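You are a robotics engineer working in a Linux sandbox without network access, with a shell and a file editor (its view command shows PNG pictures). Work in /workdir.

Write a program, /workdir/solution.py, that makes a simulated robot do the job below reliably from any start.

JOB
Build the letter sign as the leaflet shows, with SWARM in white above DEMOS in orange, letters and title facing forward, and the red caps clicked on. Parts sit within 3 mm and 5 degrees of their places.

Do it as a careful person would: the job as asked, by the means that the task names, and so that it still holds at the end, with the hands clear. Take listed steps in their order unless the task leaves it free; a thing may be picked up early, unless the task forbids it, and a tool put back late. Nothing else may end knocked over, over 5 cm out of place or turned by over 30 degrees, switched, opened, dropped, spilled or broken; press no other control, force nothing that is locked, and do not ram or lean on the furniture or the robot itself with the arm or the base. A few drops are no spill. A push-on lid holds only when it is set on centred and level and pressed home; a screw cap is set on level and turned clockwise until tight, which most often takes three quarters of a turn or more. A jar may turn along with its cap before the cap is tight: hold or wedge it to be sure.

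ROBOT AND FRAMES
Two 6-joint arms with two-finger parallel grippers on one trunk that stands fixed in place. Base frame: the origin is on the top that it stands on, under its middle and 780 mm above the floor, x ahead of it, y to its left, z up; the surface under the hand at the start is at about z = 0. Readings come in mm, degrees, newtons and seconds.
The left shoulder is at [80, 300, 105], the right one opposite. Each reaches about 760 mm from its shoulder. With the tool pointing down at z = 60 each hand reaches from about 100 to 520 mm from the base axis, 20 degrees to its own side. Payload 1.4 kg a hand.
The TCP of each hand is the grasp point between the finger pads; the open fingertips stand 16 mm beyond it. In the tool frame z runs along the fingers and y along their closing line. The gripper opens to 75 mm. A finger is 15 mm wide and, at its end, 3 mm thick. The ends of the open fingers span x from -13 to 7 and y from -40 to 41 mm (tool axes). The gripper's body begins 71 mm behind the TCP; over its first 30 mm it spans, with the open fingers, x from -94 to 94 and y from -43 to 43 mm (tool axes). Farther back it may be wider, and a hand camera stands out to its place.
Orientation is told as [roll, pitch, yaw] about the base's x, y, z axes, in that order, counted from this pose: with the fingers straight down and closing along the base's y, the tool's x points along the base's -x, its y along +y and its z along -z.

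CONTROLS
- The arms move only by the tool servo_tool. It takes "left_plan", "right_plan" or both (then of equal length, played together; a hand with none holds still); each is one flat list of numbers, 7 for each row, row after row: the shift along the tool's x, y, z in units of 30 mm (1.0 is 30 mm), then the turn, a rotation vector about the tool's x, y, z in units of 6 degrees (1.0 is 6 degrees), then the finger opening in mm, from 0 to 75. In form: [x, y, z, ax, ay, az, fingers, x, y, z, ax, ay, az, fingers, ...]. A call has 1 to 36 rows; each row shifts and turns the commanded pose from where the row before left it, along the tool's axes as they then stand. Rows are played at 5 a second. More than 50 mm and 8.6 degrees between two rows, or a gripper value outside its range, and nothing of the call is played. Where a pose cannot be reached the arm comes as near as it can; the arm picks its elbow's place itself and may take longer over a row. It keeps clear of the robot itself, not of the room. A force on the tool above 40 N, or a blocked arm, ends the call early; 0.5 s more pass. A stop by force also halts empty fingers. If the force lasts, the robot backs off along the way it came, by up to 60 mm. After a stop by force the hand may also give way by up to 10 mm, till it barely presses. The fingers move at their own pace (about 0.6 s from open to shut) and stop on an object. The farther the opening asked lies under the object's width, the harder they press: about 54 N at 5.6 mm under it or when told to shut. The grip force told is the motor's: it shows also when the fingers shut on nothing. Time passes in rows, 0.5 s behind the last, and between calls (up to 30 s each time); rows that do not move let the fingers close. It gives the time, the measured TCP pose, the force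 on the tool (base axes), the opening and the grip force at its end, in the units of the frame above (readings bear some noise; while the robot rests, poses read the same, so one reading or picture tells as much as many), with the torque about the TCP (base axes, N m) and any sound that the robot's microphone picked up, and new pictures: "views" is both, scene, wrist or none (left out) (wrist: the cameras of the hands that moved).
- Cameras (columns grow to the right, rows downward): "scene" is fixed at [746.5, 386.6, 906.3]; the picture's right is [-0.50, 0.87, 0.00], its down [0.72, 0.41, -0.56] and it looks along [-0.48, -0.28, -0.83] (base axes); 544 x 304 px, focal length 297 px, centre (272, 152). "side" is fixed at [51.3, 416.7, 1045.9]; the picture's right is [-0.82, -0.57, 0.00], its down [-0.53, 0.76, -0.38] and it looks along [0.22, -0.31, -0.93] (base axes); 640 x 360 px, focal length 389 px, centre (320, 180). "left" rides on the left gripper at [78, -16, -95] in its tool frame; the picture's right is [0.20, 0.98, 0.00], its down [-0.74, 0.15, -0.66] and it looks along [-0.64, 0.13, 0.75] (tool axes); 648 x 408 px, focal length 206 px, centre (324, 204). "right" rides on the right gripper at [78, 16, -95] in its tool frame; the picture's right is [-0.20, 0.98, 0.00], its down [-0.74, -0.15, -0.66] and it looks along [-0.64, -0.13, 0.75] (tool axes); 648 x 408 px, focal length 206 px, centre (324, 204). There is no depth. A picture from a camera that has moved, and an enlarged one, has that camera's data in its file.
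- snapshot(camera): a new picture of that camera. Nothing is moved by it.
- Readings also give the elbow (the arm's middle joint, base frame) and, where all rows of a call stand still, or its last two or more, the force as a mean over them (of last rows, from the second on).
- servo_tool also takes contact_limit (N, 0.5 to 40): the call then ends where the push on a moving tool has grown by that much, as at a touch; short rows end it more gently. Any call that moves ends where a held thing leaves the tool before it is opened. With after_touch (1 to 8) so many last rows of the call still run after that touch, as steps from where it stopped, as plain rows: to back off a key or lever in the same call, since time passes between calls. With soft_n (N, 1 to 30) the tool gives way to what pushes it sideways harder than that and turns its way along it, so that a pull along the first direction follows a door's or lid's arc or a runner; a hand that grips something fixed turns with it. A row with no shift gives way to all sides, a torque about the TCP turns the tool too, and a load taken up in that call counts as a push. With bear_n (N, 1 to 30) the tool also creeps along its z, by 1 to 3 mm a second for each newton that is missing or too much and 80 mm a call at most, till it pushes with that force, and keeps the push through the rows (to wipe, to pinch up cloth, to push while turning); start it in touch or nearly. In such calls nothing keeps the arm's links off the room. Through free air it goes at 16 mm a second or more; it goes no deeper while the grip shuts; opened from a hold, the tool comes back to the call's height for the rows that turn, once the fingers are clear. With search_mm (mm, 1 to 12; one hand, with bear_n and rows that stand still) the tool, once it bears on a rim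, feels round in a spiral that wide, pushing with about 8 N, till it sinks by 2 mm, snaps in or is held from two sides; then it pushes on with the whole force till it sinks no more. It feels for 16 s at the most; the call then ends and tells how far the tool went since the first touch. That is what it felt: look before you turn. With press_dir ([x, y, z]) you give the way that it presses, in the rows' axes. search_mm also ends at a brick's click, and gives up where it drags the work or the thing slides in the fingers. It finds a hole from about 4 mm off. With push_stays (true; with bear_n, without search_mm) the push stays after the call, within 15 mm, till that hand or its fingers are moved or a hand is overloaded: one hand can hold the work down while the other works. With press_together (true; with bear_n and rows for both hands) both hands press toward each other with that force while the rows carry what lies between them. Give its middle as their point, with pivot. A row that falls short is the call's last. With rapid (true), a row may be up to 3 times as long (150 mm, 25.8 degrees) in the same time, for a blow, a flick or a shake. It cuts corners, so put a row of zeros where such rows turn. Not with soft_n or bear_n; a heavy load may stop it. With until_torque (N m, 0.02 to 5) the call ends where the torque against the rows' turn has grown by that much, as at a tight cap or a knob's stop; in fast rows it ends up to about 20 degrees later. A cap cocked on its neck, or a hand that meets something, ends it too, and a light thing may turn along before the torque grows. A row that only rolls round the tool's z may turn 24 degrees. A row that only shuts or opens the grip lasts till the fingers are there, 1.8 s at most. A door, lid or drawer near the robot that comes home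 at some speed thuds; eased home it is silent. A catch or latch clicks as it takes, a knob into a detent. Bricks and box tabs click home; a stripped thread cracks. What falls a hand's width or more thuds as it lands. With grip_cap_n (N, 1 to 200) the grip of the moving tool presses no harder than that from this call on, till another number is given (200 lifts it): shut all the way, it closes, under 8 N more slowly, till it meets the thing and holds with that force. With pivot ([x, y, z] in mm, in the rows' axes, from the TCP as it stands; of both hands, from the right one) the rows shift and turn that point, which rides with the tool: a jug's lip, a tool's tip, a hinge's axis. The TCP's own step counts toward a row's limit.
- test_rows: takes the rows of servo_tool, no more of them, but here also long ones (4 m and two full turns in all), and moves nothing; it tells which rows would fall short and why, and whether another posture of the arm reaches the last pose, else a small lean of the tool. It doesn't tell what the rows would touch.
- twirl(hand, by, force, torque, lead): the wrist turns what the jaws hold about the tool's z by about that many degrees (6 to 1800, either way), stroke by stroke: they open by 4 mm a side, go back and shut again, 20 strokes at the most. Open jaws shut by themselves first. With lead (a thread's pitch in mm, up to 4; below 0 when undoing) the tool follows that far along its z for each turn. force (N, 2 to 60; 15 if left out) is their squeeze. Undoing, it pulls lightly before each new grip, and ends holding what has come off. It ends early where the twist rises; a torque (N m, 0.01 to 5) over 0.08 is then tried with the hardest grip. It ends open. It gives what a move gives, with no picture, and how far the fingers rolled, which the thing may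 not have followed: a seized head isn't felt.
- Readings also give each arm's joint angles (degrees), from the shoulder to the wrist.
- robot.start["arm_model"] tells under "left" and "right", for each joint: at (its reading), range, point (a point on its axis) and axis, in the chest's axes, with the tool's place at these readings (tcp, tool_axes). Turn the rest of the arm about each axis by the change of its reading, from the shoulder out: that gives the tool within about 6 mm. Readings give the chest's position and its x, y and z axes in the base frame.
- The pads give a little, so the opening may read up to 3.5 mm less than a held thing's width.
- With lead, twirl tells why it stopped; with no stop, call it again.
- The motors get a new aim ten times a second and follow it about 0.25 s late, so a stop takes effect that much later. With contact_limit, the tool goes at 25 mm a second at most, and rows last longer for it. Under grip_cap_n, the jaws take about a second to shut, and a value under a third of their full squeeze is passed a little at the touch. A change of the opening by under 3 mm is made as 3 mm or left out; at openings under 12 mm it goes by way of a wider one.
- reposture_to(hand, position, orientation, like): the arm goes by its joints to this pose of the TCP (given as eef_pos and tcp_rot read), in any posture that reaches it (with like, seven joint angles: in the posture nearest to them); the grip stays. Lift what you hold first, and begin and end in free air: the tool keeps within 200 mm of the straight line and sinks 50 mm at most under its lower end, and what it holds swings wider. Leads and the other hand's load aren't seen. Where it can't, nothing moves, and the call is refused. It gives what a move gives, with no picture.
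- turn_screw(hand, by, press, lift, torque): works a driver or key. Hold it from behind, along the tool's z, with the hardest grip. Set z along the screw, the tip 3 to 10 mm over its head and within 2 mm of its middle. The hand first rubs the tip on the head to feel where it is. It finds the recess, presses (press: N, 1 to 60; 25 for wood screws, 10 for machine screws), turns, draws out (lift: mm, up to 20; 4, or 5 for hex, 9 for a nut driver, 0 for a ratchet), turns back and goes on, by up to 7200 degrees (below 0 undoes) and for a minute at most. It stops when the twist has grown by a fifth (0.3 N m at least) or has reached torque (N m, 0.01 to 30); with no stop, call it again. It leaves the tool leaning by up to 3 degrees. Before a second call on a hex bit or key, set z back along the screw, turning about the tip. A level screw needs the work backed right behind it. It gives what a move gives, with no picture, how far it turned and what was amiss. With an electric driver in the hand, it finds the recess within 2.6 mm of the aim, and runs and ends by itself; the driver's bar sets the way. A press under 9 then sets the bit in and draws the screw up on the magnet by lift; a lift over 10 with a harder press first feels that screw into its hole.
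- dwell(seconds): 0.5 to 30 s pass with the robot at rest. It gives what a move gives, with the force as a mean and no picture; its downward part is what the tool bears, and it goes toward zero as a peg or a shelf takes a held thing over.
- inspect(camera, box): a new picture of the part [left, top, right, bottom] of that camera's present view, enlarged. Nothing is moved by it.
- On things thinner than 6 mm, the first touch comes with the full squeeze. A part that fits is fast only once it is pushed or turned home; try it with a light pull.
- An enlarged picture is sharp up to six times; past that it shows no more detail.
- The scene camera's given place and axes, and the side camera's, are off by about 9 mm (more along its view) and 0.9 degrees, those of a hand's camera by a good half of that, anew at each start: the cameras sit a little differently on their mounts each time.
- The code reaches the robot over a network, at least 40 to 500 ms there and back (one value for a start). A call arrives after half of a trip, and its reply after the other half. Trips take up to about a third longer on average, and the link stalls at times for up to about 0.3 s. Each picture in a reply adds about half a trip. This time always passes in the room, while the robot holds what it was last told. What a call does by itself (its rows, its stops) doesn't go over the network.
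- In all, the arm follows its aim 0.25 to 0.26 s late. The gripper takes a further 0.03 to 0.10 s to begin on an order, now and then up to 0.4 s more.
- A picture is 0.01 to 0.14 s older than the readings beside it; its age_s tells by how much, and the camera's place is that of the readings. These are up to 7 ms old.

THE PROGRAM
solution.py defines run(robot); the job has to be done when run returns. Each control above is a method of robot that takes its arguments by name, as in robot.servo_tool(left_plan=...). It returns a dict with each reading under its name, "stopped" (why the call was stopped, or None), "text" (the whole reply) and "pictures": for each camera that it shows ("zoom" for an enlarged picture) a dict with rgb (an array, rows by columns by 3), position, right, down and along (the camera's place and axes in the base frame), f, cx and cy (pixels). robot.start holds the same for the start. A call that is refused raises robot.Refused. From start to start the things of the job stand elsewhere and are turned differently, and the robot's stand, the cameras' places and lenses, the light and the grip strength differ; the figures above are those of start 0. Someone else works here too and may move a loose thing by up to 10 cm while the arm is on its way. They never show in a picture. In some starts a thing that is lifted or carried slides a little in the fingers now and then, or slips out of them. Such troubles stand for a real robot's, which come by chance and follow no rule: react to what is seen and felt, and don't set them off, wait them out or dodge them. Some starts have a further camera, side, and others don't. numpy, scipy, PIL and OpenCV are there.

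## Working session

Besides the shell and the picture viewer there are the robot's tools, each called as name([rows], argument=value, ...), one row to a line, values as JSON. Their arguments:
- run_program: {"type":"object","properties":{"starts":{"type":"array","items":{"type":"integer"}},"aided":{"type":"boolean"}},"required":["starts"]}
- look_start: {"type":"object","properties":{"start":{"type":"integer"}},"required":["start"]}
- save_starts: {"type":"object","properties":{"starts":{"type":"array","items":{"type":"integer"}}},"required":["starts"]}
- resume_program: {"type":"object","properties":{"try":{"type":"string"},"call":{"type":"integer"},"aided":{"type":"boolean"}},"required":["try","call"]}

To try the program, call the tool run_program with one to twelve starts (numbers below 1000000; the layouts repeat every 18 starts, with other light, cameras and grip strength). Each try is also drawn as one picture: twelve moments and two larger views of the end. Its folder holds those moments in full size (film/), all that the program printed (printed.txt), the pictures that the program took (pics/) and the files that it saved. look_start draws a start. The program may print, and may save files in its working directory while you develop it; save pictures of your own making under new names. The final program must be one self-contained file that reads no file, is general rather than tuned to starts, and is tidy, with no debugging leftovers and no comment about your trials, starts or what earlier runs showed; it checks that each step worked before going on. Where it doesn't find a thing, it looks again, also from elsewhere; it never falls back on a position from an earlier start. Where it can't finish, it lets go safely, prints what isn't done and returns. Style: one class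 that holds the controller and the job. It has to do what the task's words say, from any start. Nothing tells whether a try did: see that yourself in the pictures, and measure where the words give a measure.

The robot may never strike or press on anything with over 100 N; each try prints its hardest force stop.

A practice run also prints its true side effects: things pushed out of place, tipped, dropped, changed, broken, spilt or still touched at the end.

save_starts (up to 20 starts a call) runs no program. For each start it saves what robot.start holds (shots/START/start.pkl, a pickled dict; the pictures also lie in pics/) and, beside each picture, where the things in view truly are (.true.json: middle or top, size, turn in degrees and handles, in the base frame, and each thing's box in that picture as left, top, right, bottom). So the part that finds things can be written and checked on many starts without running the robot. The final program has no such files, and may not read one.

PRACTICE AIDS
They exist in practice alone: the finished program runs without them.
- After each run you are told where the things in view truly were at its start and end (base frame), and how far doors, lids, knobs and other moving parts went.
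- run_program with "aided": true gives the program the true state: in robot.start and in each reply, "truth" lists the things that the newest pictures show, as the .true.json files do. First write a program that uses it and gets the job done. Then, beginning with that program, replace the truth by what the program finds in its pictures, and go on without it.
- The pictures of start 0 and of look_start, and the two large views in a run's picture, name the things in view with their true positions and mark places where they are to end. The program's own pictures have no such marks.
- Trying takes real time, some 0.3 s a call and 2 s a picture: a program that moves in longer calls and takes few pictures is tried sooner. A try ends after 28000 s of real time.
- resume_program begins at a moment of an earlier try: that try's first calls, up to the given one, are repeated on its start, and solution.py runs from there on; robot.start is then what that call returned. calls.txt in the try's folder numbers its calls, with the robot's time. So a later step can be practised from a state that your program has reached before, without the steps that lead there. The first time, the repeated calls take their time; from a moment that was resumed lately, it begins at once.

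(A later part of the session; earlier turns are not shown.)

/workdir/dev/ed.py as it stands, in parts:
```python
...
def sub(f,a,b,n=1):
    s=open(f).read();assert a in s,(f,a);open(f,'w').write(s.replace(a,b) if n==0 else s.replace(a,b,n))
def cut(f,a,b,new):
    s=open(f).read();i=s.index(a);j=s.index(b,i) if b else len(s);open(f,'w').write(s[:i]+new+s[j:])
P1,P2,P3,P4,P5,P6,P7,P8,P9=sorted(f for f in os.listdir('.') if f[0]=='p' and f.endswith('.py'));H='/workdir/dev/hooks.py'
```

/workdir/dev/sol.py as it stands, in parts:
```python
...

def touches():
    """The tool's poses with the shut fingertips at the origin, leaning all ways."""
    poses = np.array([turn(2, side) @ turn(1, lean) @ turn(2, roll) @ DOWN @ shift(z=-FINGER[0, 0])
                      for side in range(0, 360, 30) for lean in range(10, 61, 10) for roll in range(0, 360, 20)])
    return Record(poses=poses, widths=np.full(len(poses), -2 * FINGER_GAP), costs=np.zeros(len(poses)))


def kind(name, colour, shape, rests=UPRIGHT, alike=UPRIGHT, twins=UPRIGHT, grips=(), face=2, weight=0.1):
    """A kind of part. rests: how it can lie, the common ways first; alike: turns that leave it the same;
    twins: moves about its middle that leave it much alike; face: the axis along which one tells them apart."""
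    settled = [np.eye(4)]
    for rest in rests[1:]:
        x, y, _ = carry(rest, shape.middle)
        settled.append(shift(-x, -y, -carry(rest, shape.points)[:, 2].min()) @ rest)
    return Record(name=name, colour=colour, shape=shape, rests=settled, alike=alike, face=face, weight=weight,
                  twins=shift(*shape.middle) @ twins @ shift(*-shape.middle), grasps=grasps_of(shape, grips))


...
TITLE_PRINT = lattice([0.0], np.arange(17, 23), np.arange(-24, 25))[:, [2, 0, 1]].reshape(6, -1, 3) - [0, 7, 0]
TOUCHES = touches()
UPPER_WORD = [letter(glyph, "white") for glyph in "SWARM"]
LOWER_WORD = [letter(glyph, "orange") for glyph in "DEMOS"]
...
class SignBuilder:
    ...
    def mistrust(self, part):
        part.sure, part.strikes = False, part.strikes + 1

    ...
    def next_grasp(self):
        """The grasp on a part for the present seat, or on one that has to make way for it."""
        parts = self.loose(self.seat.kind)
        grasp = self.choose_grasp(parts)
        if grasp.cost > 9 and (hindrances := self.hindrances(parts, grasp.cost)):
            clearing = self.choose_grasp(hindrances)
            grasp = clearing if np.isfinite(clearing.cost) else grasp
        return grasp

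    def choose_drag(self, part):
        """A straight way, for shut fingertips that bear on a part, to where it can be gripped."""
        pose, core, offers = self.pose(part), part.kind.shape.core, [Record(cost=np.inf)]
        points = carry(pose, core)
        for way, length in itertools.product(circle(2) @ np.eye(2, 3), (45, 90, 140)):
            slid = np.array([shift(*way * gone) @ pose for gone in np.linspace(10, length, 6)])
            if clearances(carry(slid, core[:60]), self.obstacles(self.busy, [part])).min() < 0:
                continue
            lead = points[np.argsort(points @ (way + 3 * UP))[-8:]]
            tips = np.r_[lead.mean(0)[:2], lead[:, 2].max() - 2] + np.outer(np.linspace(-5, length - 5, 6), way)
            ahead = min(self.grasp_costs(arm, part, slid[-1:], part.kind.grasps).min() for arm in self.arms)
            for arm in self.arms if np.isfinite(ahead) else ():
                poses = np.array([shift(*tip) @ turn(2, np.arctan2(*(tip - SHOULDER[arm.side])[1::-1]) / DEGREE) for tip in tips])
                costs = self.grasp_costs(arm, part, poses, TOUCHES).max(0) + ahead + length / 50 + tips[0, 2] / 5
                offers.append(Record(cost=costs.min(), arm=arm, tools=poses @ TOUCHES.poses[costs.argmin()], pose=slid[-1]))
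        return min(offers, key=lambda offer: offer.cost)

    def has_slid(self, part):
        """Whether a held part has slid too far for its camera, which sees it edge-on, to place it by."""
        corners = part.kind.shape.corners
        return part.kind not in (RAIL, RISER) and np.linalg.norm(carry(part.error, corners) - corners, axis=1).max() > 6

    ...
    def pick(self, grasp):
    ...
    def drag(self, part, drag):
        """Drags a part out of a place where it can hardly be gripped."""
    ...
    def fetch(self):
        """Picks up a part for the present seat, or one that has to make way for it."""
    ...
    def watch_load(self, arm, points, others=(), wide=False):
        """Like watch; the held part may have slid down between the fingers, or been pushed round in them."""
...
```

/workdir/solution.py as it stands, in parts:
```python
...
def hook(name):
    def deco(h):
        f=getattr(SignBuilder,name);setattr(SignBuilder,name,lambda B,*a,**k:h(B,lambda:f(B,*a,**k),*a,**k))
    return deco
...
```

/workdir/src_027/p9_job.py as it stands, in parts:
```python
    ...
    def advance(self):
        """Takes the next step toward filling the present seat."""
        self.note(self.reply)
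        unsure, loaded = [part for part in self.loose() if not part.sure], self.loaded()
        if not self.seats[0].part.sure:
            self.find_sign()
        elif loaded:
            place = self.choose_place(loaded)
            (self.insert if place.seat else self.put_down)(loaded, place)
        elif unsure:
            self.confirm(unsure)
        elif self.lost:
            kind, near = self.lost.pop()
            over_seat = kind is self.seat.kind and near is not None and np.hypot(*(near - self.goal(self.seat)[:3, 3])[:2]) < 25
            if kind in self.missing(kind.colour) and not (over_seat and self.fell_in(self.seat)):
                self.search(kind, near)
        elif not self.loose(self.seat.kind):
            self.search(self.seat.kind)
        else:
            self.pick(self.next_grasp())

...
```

```bash
cd /workdir; cat src/p9_job.py
```

```text
    # ------------------------------------------------------------ the job

    def watch(self, arm, points, restless, wide=False):
        """Looks at these points, and tells how well each part in view is borne out. wide: look all round first."""
        supports = self.study(self.look(arm), [part for part in self.parts if part is not arm.holds], restless) if wide else {}
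        for part, support in self.study(self.look(arm, points), self.parts, restless).items():
            supports[part] = max(support, supports.get(part, 0))
        return supports

    def miss(self, arm, tool, away, points):
        """How far these points of the tool lie beside their line to the given pose."""
        errors = carry(self.pose(arm.tool), points) - carry(tool, points)
        return np.linalg.norm(errors - np.outer(errors @ away, away), axis=1).max()

    def grip_doubt(self, part, mm, degrees):
        """The doubt about a held part that may have moved by this much along the pads."""
        onto = adjoint(inverse(part.step @ part.error))
        return onto @ doubts([mm, 0.3, mm], [0.6, degrees, 0.4]) @ onto.T

    def pick(self, grasp):
        arm, part = grasp.arm, grasp.part
        arm.opening = min(grasp.width + 2 * FINGER_GAP, WIDE_OPEN)
        tool = self.pose(part) @ grasp.pose
        self.mishaps.append((arm, tool))
        hover = self.way_out(arm, tool, -tool[:3, 2], 12)
        self.travel(arm, self.joints_for(arm, tool @ shift(z=-hover)))
        self.doubt[part.slot, part.slot] += self.sliding_doubt(part, 0.7)
        near = min(hover, 48)
        for i, back in enumerate((near - 5, near - 8, near - 9, 0)):
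            pose = self.pose(part)
            points = carry(pose, part.kind.shape.corners.clip(-40, 100) if part.kind is not RAIL else RAIL.shape.corners)
            if self.watch(arm, points, [(part, np.eye(4), self.sliding_doubt(part, 4))], i == 0).get(part, 0) < 0.35:
                self.mishaps.pop()
                self.mistrust(part)
                raise RuntimeError(f"the {part.kind.name} is not where it was")
            tool = self.pose(part) @ grasp.pose
            if back == 0 or (self.miss(arm, tool, tool[:3, 2], [[0, 0, 16]]) < 1.8 and (i or hover < 56)):
                break
            self.glide(arm, tool @ shift(z=-back))
        for tolerance in (2.2, 2.2, 4):
            self.glide(arm, tool)
            if np.linalg.norm((self.pose(arm.tool) - tool)[:3, 3]) < tolerance:
                break
        else:
            self.mistrust(part)
            raise RuntimeError(f"the fingers met something beside the {part.kind.name}")
        if not -4.5 < self.set_fingers(arm, 0) - grasp.width < 3:
            self.set_fingers(arm, grasp.width + 2 * FINGER_GAP)
            self.mistrust(part)
            raise RuntimeError(f"the {part.kind.name} was not gripped")
        self.mishaps.pop()
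        offset = to_twist(inverse(self.pose(arm.tool)) @ tool) * [1, 0, 1, 0, 1, 0]
        pose = self.pose(arm.tool) @ from_twist(offset) @ inverse(grasp.pose) @ grasp.alike
        self.settle(part, arm.tool, pose, 0)
        self.doubt[part.slot, part.slot] = self.grip_doubt(part, 0.8, 1.2)
        arm.holds, arm.width, part.strikes, part.origin = part, grasp.width, 0, pose
        self.withdraw(arm, 8)

    def drag(self, part, drag):
        """Drags a part out of a place where it can hardly be gripped."""
        arm, start = drag.arm, drag.tools[0]
        arm.opening = 0
        self.mishaps.append((arm, start))
        self.travel(arm, self.joints_for(arm, start @ shift(z=-self.way_out(arm, start, -start[:3, 2], 12))))
        self.mistrust(part)
        if self.study(self.look(arm), self.parts).get(part, 1) < 0.3:
            raise RuntimeError(f"the {part.kind.name} is not where it was")
        for tool in (*drag.tools, shift(z=20) @ drag.tools[-1]):
            self.glide(arm, tool)
        self.settle(part, None, drag.pose, self.resting_doubt(part.kind, drag.pose, 5))

    def fetch(self):
        """Picks up a part for the present seat, or one that has to make way for it."""
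        grasp = self.next_grasp()
        if grasp.cost > 20 and grasp.part.strikes < 2 + 3 * np.isinf(grasp.cost):
            drag = self.choose_drag(grasp.part)
            if drag.cost + 10 < grasp.cost:
                return self.drag(grasp.part, drag)
        if np.isinf(grasp.cost):
            for part in self.loose(self.seat.kind):
                self.mistrust(part)
            raise RuntimeError(f"no grasp on the {self.seat.kind.name} leads to its seat")
        self.pick(grasp)

    def watch_load(self, arm, points, others=(), wide=False):
        """Like watch; the held part may have slid down between the fingers, or been pushed round in them."""
        part = arm.holds
        down = -self.pose(part)[2, :3]
        for slides, mm, degrees in (((3, 6.5, 10, 14), 1.2, 2.5), ((0, 10), 5, 12)):
            slack = self.grip_doubt(part, mm, degrees)
            supports = self.watch(arm, points, [(part, shift(*down * slide), slack) for slide in slides] + list(others), wide)
            if supports.get(part, 0) > (0.5 if part.kind.colour == "red" else 0.38):
                break
        return supports

    def tool_for(self, arm, place):
        pose = self.goal(place.seat) @ place.local if place.seat else place.pose
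        return pose @ inverse(arm.holds.step @ arm.holds.error)

    def let_go(self, arm, parent, pose, doubt, gap):
        part = arm.holds
        self.relax(arm)
        arm.holds = None
        self.settle(part, parent, pose, doubt)
        self.set_fingers(arm, arm.width + 2 * gap)
        self.withdraw(arm, 15)

    def put_down(self, arm, place):
        """Puts the held part down on the way to its seat."""
        part, tool = arm.holds, self.tool_for(arm, place)
        self.mishaps.append((arm, tool))
        self.travel(arm, self.joints_for(arm, shift(z=self.way_out(arm, tool, UP, 12)) @ tool))
        self.watch_load(arm, carry(self.pose(part), part.kind.shape.corners), wide=True)
        for height in (4, -2, -6, -10):
            self.glide(arm, shift(z=height) @ self.tool_for(arm, place))
            error = (self.pose(part) - place.pose)[:3, 3]
            if error[2] > height + 7 or (height < 0 and error[2] < 3 and not self.has_slid(part)):
                break
        if error[2] > 8 and len(self.mishaps) < 4:
            raise RuntimeError(f"something is under the {part.kind.name}")
        self.mishaps.pop()
        pose, part.sure = shift(*error[:2]) @ place.rest, abs(error[2]) < 4 and place.cost < 200 and not self.has_slid(part)
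        self.let_go(arm, None, pose, self.resting_doubt(part.kind, pose, 2), FINGER_GAP)

    def line_up(self, arm, place):
        """Brings the held part over its seat, just above the rim."""
        part, seat, base = arm.holds, place.seat, self.seats[0].part
        rim = seat.depth - place.local[2, 3]
        self.doubt[base.slot, base.slot] += doubts([0.6, 0.6, 0.15], [0.02, 0.02, 0.15])
        for i, gap in enumerate((8, 4.5, 3, 5, 3, None)):
            corners = part.kind.shape.corners
            points = np.vstack([carry(self.pose(part), corners), carry(self.goal(seat) @ shift(z=seat.depth), corners[::2] * 1.3)])
            supports = self.watch_load(arm, points, [(base, np.eye(4), self.sliding_doubt(base, 3))] * (i == 0), i == 0)
            if supports.get(part, 0) < 0.33:
                raise RuntimeError(f"the {part.kind.name} is not seen well in the hand")
            if self.has_slid(part):
                raise RuntimeError(f"the {part.kind.name} has slid in the fingers")
            if i == 0 and max(supports.get(other.part, 0) for other in self.seats) < 0.35:
                base.sure = False
                raise RuntimeError("the sign is not where it was")
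            tool, up = self.tool_for(arm, place), self.goal(seat)[:3, 2]
            feet = carry(part.step @ part.error, corners[::2])
            if gap is None or (i > 1 and self.miss(arm, tool, up, feet) < 0.9):
                return tool, up, rim
            self.glide(arm, shift(*up * (rim + gap)) @ tool)

    def height_over(self, arm, tool, up):
        """How far the held part's highest corner is above where it would be with the tool at this pose."""
        feet = carry(arm.holds.step @ arm.holds.error, arm.holds.kind.shape.corners[::2])
        return ((carry(self.pose(arm.tool), feet) - carry(tool, feet)) @ up).max()

    def feel_in(self, arm, tool, up):
        """Bears on the seat's rim and feels round till the held part sinks in. Gives the tool's pose over the place found."""
        self.relax(arm)
        self.servo(arm, [0] * 6 + [arm.opening], bear_n=10, search_mm=4, press_dir=(-up @ tool[:3, :3]).tolist())
        aside = (self.pose(arm.tool) - tool)[:3, 3]
        return shift(*aside - up * (aside @ up)) @ tool

    def press_home(self, arm, tool, up):
        """Presses a cap on, harder each time, till it snaps. The command allows for how the joints give way."""
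        joints = self.joints_for(arm, tool)
        for newtons in (7, 16, 24, 31, 38):
            if self.snapped or abs(self.height_over(arm, tool, up)) > 4.5 or self.force(arm) > 30:
                break
            self.play(arm, np.linspace(arm.command, joints + self.yielding(arm, -newtons), 5)[1:])
        self.play(arm, np.linspace(arm.command, joints, 5)[1:])
        if self.snapped or abs(self.height_over(arm, tool, up)) > 4.5:
            return self.snapped
        self.glide(arm, shift(*up * 7) @ self.pose(arm.tool))
        return self.height_over(arm, tool, up) < 2

    def enter(self, arm, tool, up, rim, feel):
        """Lowers the held part into its seat, and tells whether it went home. feel: feel for the seat if it sticks."""
        self.snapped = False
        for height in ([rim - 9] if rim > 14 else []) + [-1.5]:
            limit = max(height, 0) + min(3.5, rim / 2)
            self.glide(arm, shift(*up * height) @ tool, 4)
            if self.height_over(arm, tool, up) > limit and self.force(arm) < 5:
                self.glide(arm, shift(*up * (height - 3.5)) @ tool, 4)
            if self.height_over(arm, tool, up) > limit and feel and arm.holds.kind is not RAIL:
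                tool = self.feel_in(arm, tool, up)
            if self.height_over(arm, tool, up) > limit and not self.snapped:
                return False
        return arm.holds.kind is not CAP or self.press_home(arm, tool, up)

    def insert(self, arm, place):
        """Puts the held part into its seat, lets go and checks it."""
        part, seat, tool = arm.holds, place.seat, self.tool_for(arm, place)
        self.mishaps.append((arm, tool))
        up = self.goal(seat)[:3, 2]
        self.travel(arm, self.joints_for(arm, shift(*up * self.way_out(arm, tool, up, seat.depth - place.local[2, 3] + 12)) @ tool))
        for feel in (False, part.kind is CAP, True):
            tool, up, rim = self.line_up(arm, place)
            if self.enter(arm, tool, up, rim, feel):
                break
            self.glide(arm, shift(*up * (rim + 14)) @ tool)
            self.doubt[part.slot, part.slot] += self.grip_doubt(part, 1, 1.5)
        else:
            raise RuntimeError(f"the {seat.name} does not go in")
        self.mishaps.pop()
        self.let_go(arm, seat.on.part, self.goal(seat), doubts([0.5, 0.5, 0.2], [0.3, 15 / part.kind.shape.radius, 30 / part.kind.shape.radius]), RELEASE_GAP)
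        seat.part = part
        self.verify(seat, arm)

    def verify(self, seat, arm):
        """Looks at a part in its seat, if need be from other sides too."""
        points, views = carry(self.pose(seat.part), seat.kind.shape.corners), []
        others = self.tour(self.arms, points.mean(0)[None], None, 3, 0.3)
        for arm in itertools.chain([arm], (view.arm for view in others)):
            self.study(self.look(arm), self.parts)
            views.append(self.look(arm, points))
            if self.study(views[-1], self.parts).get(seat.part, 0) > 0.48:
                return
        if not self.sits_right(seat, views):
            raise RuntimeError(f"the {seat.name} does not sit right")

    def sits_right(self, seat, views, twins=()):
        """Whether these views show a part in its seat, rather than beside it, on its rim or as one of these twins.
        If they don't, the part counts as loose again."""
        part, kind, pose = seat.part, seat.kind, self.pose(seat.part)
        guesses = [(pose, 0.5)] + [(pose @ twin, 0.5) for twin in twins] + [(shift(z=seat.depth * i / 2) @ pose, 3) for i in range(3)]
        finds = [judge(views, kind, guess, doubts(mm, mm * 100 / kind.shape.radius), self.bodies([part, self.board]))
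                 for guess, mm in guesses]
        found = max(finds, key=lambda find: find.merit + (find is finds[0]) * (8 + abs(find.merit) / 4))
        seen = found.score > 0.33 or found.merit > 0
        if seen and np.linalg.norm(carry(found.pose, kind.shape.corners) - carry(pose, kind.shape.corners), axis=1).max() < 3:
            return True
        seat.part = None
        self.settle(part, None, found.pose, doubts(1, 100 / kind.shape.radius))
        if not seen:
            self.lose(part)
        return False

    def fell_in(self, seat):
        """Whether a part that was lost over its seat lies in it or on it. A cap there is still loose."""
        part, lost = self.add_part(seat.kind, self.goal(seat), fresh=False), list(self.lost)
        self.settle(part, seat.on.part, self.goal(seat), doubts(0.5, 30 / seat.kind.shape.radius))
        seat.part = part
        if self.sits_right(seat, self.close_ups([part])[0], seat.kind.twins[1:2]) and seat.kind is CAP:
            seat.part = None
            self.settle(part, None, self.pose(part), doubts(1, 3))
        self.lost = lost
        return part in self.parts

    def review(self):
        """Checks that the letters and the title of the finished sign are still in their seats, facing forward."""
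        seats = [seat for seat in self.seats if seat.part and seat.kind.face == 1]
        for seat, album in zip(seats, self.close_ups([seat.part for seat in seats])):
            if album and not self.sits_right(seat, album, seat.kind.twins[1:3 - len(seat.kind.alike)]):
                print(f"The {seat.name} has to be put in again.")

    def loaded(self):
        return next((arm for arm in self.arms if arm.holds), None)

    def advance(self):
        """Takes the next step toward filling the present seat."""
        self.note(self.reply)
        unsure, loaded = [part for part in self.loose() if not part.sure], self.loaded()
        if not self.seats[0].part.sure:
            self.find_sign()
        elif loaded:
            place = self.choose_place(loaded)
            (self.insert if place.seat else self.put_down)(loaded, place)
        elif unsure:
            self.confirm(unsure)
        elif self.lost:
            kind, near = self.lost.pop()
            over_seat = kind is self.seat.kind and near is not None and np.hypot(*(near - self.goal(self.seat)[:3, 3])[:2]) < 25
            if kind in self.missing(kind.colour) and not (over_seat and self.fell_in(self.seat)):
                self.search(kind, near)
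        elif not self.loose(self.seat.kind):
            self.search(self.seat.kind)
        else:
            self.fetch()

    def attempt(self, step):
        """Takes a step, and tells whether it worked. After one that did not, the hand first draws back."""
        try:
            if self.troubled:
                self.troubled, self.floor = False, 0
                self.withdraw(self.busy)
            step()
        except Exception as error:
            print(f"Trying again: {error}")
            self.troubled = True
        return not self.troubled

    def fill(self, seat):
        """Works at a seat till it is filled. With each trouble, the hand may come a little closer to things."""
        self.seat, self.mishaps, troubles = seat, [], 0
        for _ in range(50):
            self.leeway = min(troubles * 0.7, 3)
            troubles += not self.attempt(self.advance)
            if seat.part or troubles > 12:
                break
        return bool(seat.part)

    def rest(self):
        """Puts down what the hand still holds, and parks the arm."""
        self.seat = None
        if loaded := self.loaded():
            self.put_down(loaded, self.choose_place(loaded))
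        self.travel(self.busy, parked(self.busy.side))

    def build(self):
        surveyed = any(self.attempt(self.survey) for _ in range(3))
        for _ in range(3 * surveyed):
            if not all(self.fill(seat) for seat in self.seats if not seat.part):
                break
            if self.attempt(self.review) and all(seat.part for seat in self.seats):
                break
        any(self.attempt(self.rest) for _ in range(4))
        undone = [seat.name for seat in self.seats if not seat.part]
        print("Not done: " + ", ".join(undone) if undone else "The sign is built.")


def run(robot):
    SignBuilder(robot).build()
```

```bash
cd /workdir/dev; cat ed.py; cat mk.sh; cat ../src/build.sh; cat hooks.py
```

```text
import os;os.chdir('/workdir/src')
def sub(f,a,b,n=1):
    s=open(f).read();assert a in s,(f,a);open(f,'w').write(s.replace(a,b) if n==0 else s.replace(a,b,n))
def cut(f,a,b,new):
    s=open(f).read();i=s.index(a);j=s.index(b,i) if b else len(s);open(f,'w').write(s[:i]+new+s[j:])
P1,P2,P3,P4,P5,P6,P7,P8,P9=sorted(f for f in os.listdir('.') if f[0]=='p' and f.endswith('.py'));H='/workdir/dev/hooks.py'
#!/bin/bash
# usage: mk.sh LAST [RESUME]
/workdir/src/build.sh; cd /workdir
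(echo 'import os;os.environ["OMP_NUM_THREADS"]=os.environ["OPENBLAS_NUM_THREADS"]="1"'; cat dev/sol.py dev/hooks.py; echo "LAST=${1:-99};RESUME='$2';SAVE=True") > solution.py; cp solution.py dev/dbg.py; python3 -m pyflakes dev/sol.py 2>/dev/null; python3 -c "import solution"
#!/bin/bash
cd /workdir/src; cat p[0-9]*.py > /workdir/dev/sol.py


# ======================= development hooks
import sys, pickle, time, traceback, os
cv2.setNumThreads(1)
np.set_printoptions(precision=2,suppress=True,linewidth=200)
KINDS={k.name:k for k in KIT+[BOARD]}
class _P(pickle.Pickler):
    def persistent_id(self,o):
        if o is Record: return 'Record'
        if isinstance(o,Record) and hasattr(o,'twins'): return o.name
class _U(pickle.Unpickler):
    def persistent_load(self,k): return Record if k=='Record' else KINDS[k]
def dump_state(B,path,extra=None):
    d={k:v for k,v in vars(B).items() if k not in('robot','reply','survey')}
    _P(open(path,'wb')).dump((d,{k:v for k,v in B.reply.items() if k!='pictures'},extra))
def load_state(path,robot=None):
    d,reply,extra=_U(open(path,'rb')).load();B=SignBuilder.__new__(SignBuilder);vars(B).update(d);B.robot=robot;B.reply=reply;B.snapped=False
    for k,v in dict(phantoms=[],leeway=0).items(): vars(B).setdefault(k,v)
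    for p in B.parts: vars(p).setdefault('fresh',False);vars(p).setdefault('strikes',0)
    for a in B.arms:
        if not hasattr(a,'aim'): a.aim=forward(a.side,a.command);a.lead=np.zeros(3)
    return B,extra
def overlay(B,view,parts=None):
    im=(255*(view.image.clip(0,255)/255.)**.7).astype('u1')
    for part in parts or B.parts:
        s=sight(view,part.kind.shape,B.pose(part),B.bodies([part,B.board]),500)
        if s:
            for p in pixels(view,carry(inverse(view.pose)@B.pose(part),s[1])): cv2.circle(im,(int(p[0]*8),int(p[1]*8)),7,(0,255,0),-1,cv2.LINE_AA,3)
    return im
class Spy:
    def __init__(s,r): s.r=r;s.n=0;s.pics=0;s.start=r.start;s.Refused=r.Refused
    def __getattr__(s,k):
        f=getattr(s.r,k)
        def g(**a):
            s.n+=1;r=f(**a);s.pics+=len(r.get('pictures') or {})
            if k=='inspect': G.cam=camera_pose(r['pictures']['zoom']);return r
            if a.get('search_mm'): LOG('  SEARCHED',r[[k for k in a if k.endswith('_plan')][0][:-5]+'_force'],[l[:260] for l in r['text'].split('\n') if not l.startswith(('right_','chest','left_','truth','time'))])
            if r.get('heard'): LOG('  HEARD',r['heard'])
            if r.get('stopped'): LOG('  STOPPED',r['stopped'][:200],{k:v for k,v in r.items() if k.endswith(('_force','_moment','eef_pos'))})
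            if r['time']>globals().get('MAXTIME',2400): raise KeyboardInterrupt
            if globals().get('VERBOSE'): LOG('  RAW',[l for l in r['text'].split('\n') if not l.startswith(('right_','chest','left_joint','left_elbow','truth'))])
            if r.get('truth'): TRUTH.update({(t['name'],):t for t in r['truth'] if isinstance(t,dict)})
            return r
        return g
TRUTH={};G=Record(watch=None,B=None,f=None,k=0)
def LOG(*a):
    if G.f: print(f"[{G.B.robot.n} {G.B.reply.get('time',0):.0f}s]",*a,file=G.f,flush=True)
def short(k): return k.name.replace('white ','w').replace('orange ','o')
def where(B,p):
    T=B.pose(p);return f'{short(p.kind)}@{carry(T,p.kind.shape.middle).round().astype(int)} yaw{yaw_of(T):.0f} tilt{tilt_of(T):.0f}'
def hook(name):
    def deco(h):
        f=getattr(SignBuilder,name);setattr(SignBuilder,name,lambda B,*a,**k:h(B,lambda:f(B,*a,**k),*a,**k))
    return deco
@hook('look')
def _(B,f,arm,points=None):
    v=f();v.no=B.robot.pics;print(v.no,arm.side,v.opening,*arm.joints,file=open('views.txt','a'));m=G.cam[:3,3]-carry(read_tool(B.reply,arm.side),[77.85,16.15 if arm.side=='right' else -16.15,-94.9]);d=np.linalg.norm(m-vars(G).setdefault(arm.side,m))
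    return v
@hook('study')
def _(B,f,view,parts,restless=()):
    if not restless and not G.watch: return f()
    p=G.watch or restless[0][0];before=inverse(B.pose(view.arm.tool))@B.pose(p);t0=B.pose(view.arm.tool);r=f();after=inverse(B.pose(view.arm.tool))@B.pose(p)
    tw=to_twist(inverse(before)@after);tw[3:]/=DEGREE;tt=to_twist(inverse(t0)@B.pose(view.arm.tool));tt[3:]/=DEGREE
    LOG(f' see#{view.no} f{view.focus:.0f}',short(p.kind),f'{r.get(p,-1):.2f} d',tw.round(1),'tool',tt.round(1),' '.join(f'{short(q.kind)}{100*s:.0f}' for q,s in r.items() if q is not p))
    if SAVE: cv2.imwrite(f'o{view.no:03d}.jpg',overlay(B,view,list(r) or [p])[...,::-1],[1,85])
    return r
@hook('glide')
def _(B,f,arm,tool,step=7):
    a=B.pose(arm.tool);f();b=B.pose(arm.tool);e=to_twist(inverse(tool)@b)
    LOG(' glide',(tool-a)[:3,3].round(1),'err',(b-tool)[:3,3].round(1),(e[3:]/DEGREE).round(1),'q',(arm.joints-B.joints_for(arm,tool)).round(1),'F',B.reply[arm.side+'_force'],'lead',arm.lead.round(1))
@hook('travel')
def _(B,f,arm,goal):
    f();LOG(' travel',arm.side,np.round(goal).astype(int),B.pose(arm.tool)[:3,3].round().astype(int),'err',(arm.joints-goal).round(1))
@hook('rejoin')
def _(B,f,arm,j): LOG(' REJOIN',(arm.command-arm.joints).round(1) if arm.command is not None else '');f()
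@hook('set_fingers')
def _(B,f,arm,o):
    r=f();LOG(' fingers',o,'->',r,B.reply[arm.side+'_finger_force']);return r
@hook('next_grasp')
def _(B,f):
    g=f();T=B.pose(g.part)@g.pose;LOG('GRASP',B.seat.name,where(B,g.part),g.arm.side,f'cost {g.cost:.1f} w{g.width} lean {180-tilt_of(T):.0f} at',g.pose[:3,3].round());return g
@hook('choose_place')
def _(B,f,arm):
    p=f();LOG('PLACE',p.seat.name if p.seat else 'stage',p.pose[:3,3].round(),f'tilt {tilt_of(p.pose):.0f} lean {180-tilt_of(B.tool_for(arm,p)):.0f}');return p
@hook('choose_drag')
def _(B,f,part):
    p=f();LOG('PUSH',where(B,part),p.cost,*([p.arm.side,p.tools[[0,-1],:3,3].round().tolist(),'lean',round(180-tilt_of(p.tools[0])),p.tools[0,:3,:3].round(1).tolist()] if p.cost<1e9 else []));return p
@hook('search')
def _(B,f,kind,near=None): LOG('SEARCH',kind.name,near);f()
@hook('miss')
def _(B,f,*a):
    r=f();LOG(f' miss {r:.2f}');return r
@hook('height_over')
def _(B,f,*a):
    r=f();LOG(f' height {r:.2f}');return r
@hook('feel_in')
def _(B,f,arm,tool,up):
    r=f();LOG(' FELT aside',(r-tool)[:3,3].round(1),'z',round((B.pose(arm.tool)-tool)[2,3],1),'F',B.reply[arm.side+'_force']);return r
@hook('press_home')
def _(B,f,arm,tool,up):
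    r=f();LOG(' pressed',r,(B.pose(arm.tool)-tool)[:3,3].round(1));return r
@hook('verify')
def _(B,f,seat,arm):
    p=G.watch=seat.part
    try: f()
    finally:
        G.watch=None;tw=to_twist(inverse(B.goal(seat))@B.pose(p));tw[3:]/=DEGREE;LOG('VERIFY',seat.name,tw.round(1),'ok' if seat.part else 'BAD')
@hook('sits_right')
def _(B,f,seat,views,twins=()):
    J=[];global judge;j=judge
    def judge(*x):
        J.append(j(*x));return J[-1]
    try: r=f()
    finally: judge=j
    LOG('SITS',seat.name,r,[v.no for v in views],' '.join(f'{x.merit:.0f}/{x.score:.2f}' for x in J));return r
@hook('identify')
def _(B,f,part,views,least):
    a=where(B,part);J=[];global judge;j=judge
    def judge(*x):
        J.append(j(*x));return J[-1]
    try: f()
    finally: judge=j
    J.sort(key=lambda x:-x.merit)
    LOG('IDENT',a,'->',where(B,part) if part in B.parts else 'DROPPED',[v.no for v in views][:3],' '.join(f'{short(x.kind)} {x.merit:.0f}/{x.score:.2f}' for x in J[:3]))
    if SAVE and len(views)<4 and part in B.parts:
        for v in views: cv2.imwrite(f'o{v.no:03d}.jpg',overlay(B,v,[part])[...,::-1],[1,85])
@hook('find_small_parts')
def _(B,f,views):
    f();LOG('FOUND',len(B.parts),'missing',[k.name for c in COLOURS for k in B.missing(c)],f'cpu {time.process_time():.0f}')
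@hook('fill')
def _(B,f,seat):
    i=B.seats.index(seat)
    dump_state(B,f'state{i}.pkl');LOG('SEAT',i,seat.name,f'cpu {time.process_time():.0f}')
    if i>LAST: return False
    return f()
def run(robot):
    spy=Spy(robot);G.f=open('log.txt','w');global print;pr=print
    def print(*a,**k):
        if 'file' in k: return pr(*a,**k)
        if sys.exc_info()[0] not in(None,RuntimeError): LOG(traceback.format_exc())
        LOG('PRINT',*a);G.k+=1
        if G.k<=6 or a[0].__class__ is str and a[0].startswith(('Not','The')): pr(*[str(x).replace('Trying again: ','')[:70] for x in a])
        if G.k==int(globals().get('MAXFAIL',22)) or os.path.exists('/workdir/dev/STOP'): raise KeyboardInterrupt
    if RESUME:
        B,_=load_state(RESUME,spy);B.survey=lambda:None;G.B=B;B.note(robot.start)
    else: G.B=B=SignBuilder(spy)
    try: B.build()
    except KeyboardInterrupt: LOG('ABORT')
    except Exception: LOG(traceback.format_exc());print(traceback.format_exc()[-100:])
    LOG('END',f'cpu {time.process_time():.0f}')
```

```bash
cd /workdir/dev; cat > e_.py <<'EOF'
from ed import *
cut(P2,"def touches():","def kind(","")
sub(P2,"TOUCHES = touches()\n","")
cut(P8,"    def choose_drag(","    def has_slid(","")
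sub(P8,"""            grasp = clearing if np.isfinite(clearing.cost) else grasp
        return grasp
""","""            grasp = clearing if np.isfinite(clearing.cost) else grasp
        if np.isinf(grasp.cost):
            for part in parts:
                self.mistrust(part)
            raise RuntimeError(f"no grasp on the {self.seat.kind.name} leads to its seat")
        return grasp
""")
cut(P9,"    def drag(","    def watch_load(","")
sub(P9,"            self.fetch()","            self.pick(self.next_grasp())")
cut(H,"@hook('choose_drag')","@hook('search')","")
EOF
python3 e_.py; ./mk.sh 99; cd ..; diff -r src_027 src; cp -r src src_029; cp dev/sol.py solution.py; python3 -c "import solution"; wc solution.py
```

```text
diff -r src_027/p5_state.py src/p5_state.py
133c133
<         to_beat = {part: measure.support + 0.06 for part, measure in measures.items()}
---
>         to_beat = {part: measure.support + (0.15 if part.kind is BASE else 0.06) for part, measure in measures.items()}
diff -r src_027/p8_plan.py src/p8_plan.py
141c141
<         """Places to let go with the fingers straight down, however the part lies in them."""
---
>         """Where the held part came from, and places to let go with the fingers straight down, however it lies in them."""
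144c144,145
<         return [Record(seat=None, pose=pose, rest=pose, cost=200) for pose in tools @ arm.holds.step @ arm.holds.error]
---
>         return [Record(seat=None, pose=pose, rest=pose, cost=150 if pose is arm.holds.origin else 200)
>                 for pose in [arm.holds.origin, *tools @ arm.holds.step @ arm.holds.error]]
diff -r src_027/p9_job.py src/p9_job.py
29c29,30
<         for i, back in enumerate((hover - 5, hover - 8, hover - 9, 0)):
---
>         near = min(hover, 48)
>         for i, back in enumerate((near - 5, near - 8, near - 9, 0)):
37c38
<             if back == 0 or self.miss(arm, tool, tool[:3, 2], [[0, 0, 16]]) < 1.8:
---
>             if back == 0 or (self.miss(arm, tool, tool[:3, 2], [[0, 0, 16]]) < 1.8 and (i or hover < 56)):
40c41
<         for near in (2.2, 2.2, 4):
---
>         for tolerance in (2.2, 2.2, 4):
42c43
<             if np.linalg.norm((self.pose(arm.tool) - tool)[:3, 3]) < near:
---
>             if np.linalg.norm((self.pose(arm.tool) - tool)[:3, 3]) < tolerance:
56c57
<         arm.holds, arm.width, part.strikes = part, grasp.width, 0
---
>         arm.holds, arm.width, part.strikes, part.origin = part, grasp.width, 0, pose
103c104
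<         self.doubt[base.slot, base.slot] += doubts([0.6, 0.6, 0.3], [0.1, 0.1, 0.15])
---
>         self.doubt[base.slot, base.slot] += doubts([0.6, 0.6, 0.15], [0.02, 0.02, 0.15])
107c108
<             supports = self.watch_load(arm, points, [(base, np.eye(4), doubts([3, 3, 1], [0.5, 0.3, 1]))] * (i == 0), i == 0)
---
>             supports = self.watch_load(arm, points, [(base, np.eye(4), self.sliding_doubt(base, 3))] * (i == 0), i == 0)
  2049  13557 112285 solution.py
```

```bash
cd /workdir/dev; ./mk.sh 99; tail -1 ../solution.py; ls /workdir/dev/STOP 2>/dev/null; df -h /workdir | tail -1; du -sh /workdir/runs
```

```text
LAST=99;RESUME='';SAVE=True
/dev/vda        252G   12G   70G  15% /
9.8G	/workdir/runs
```

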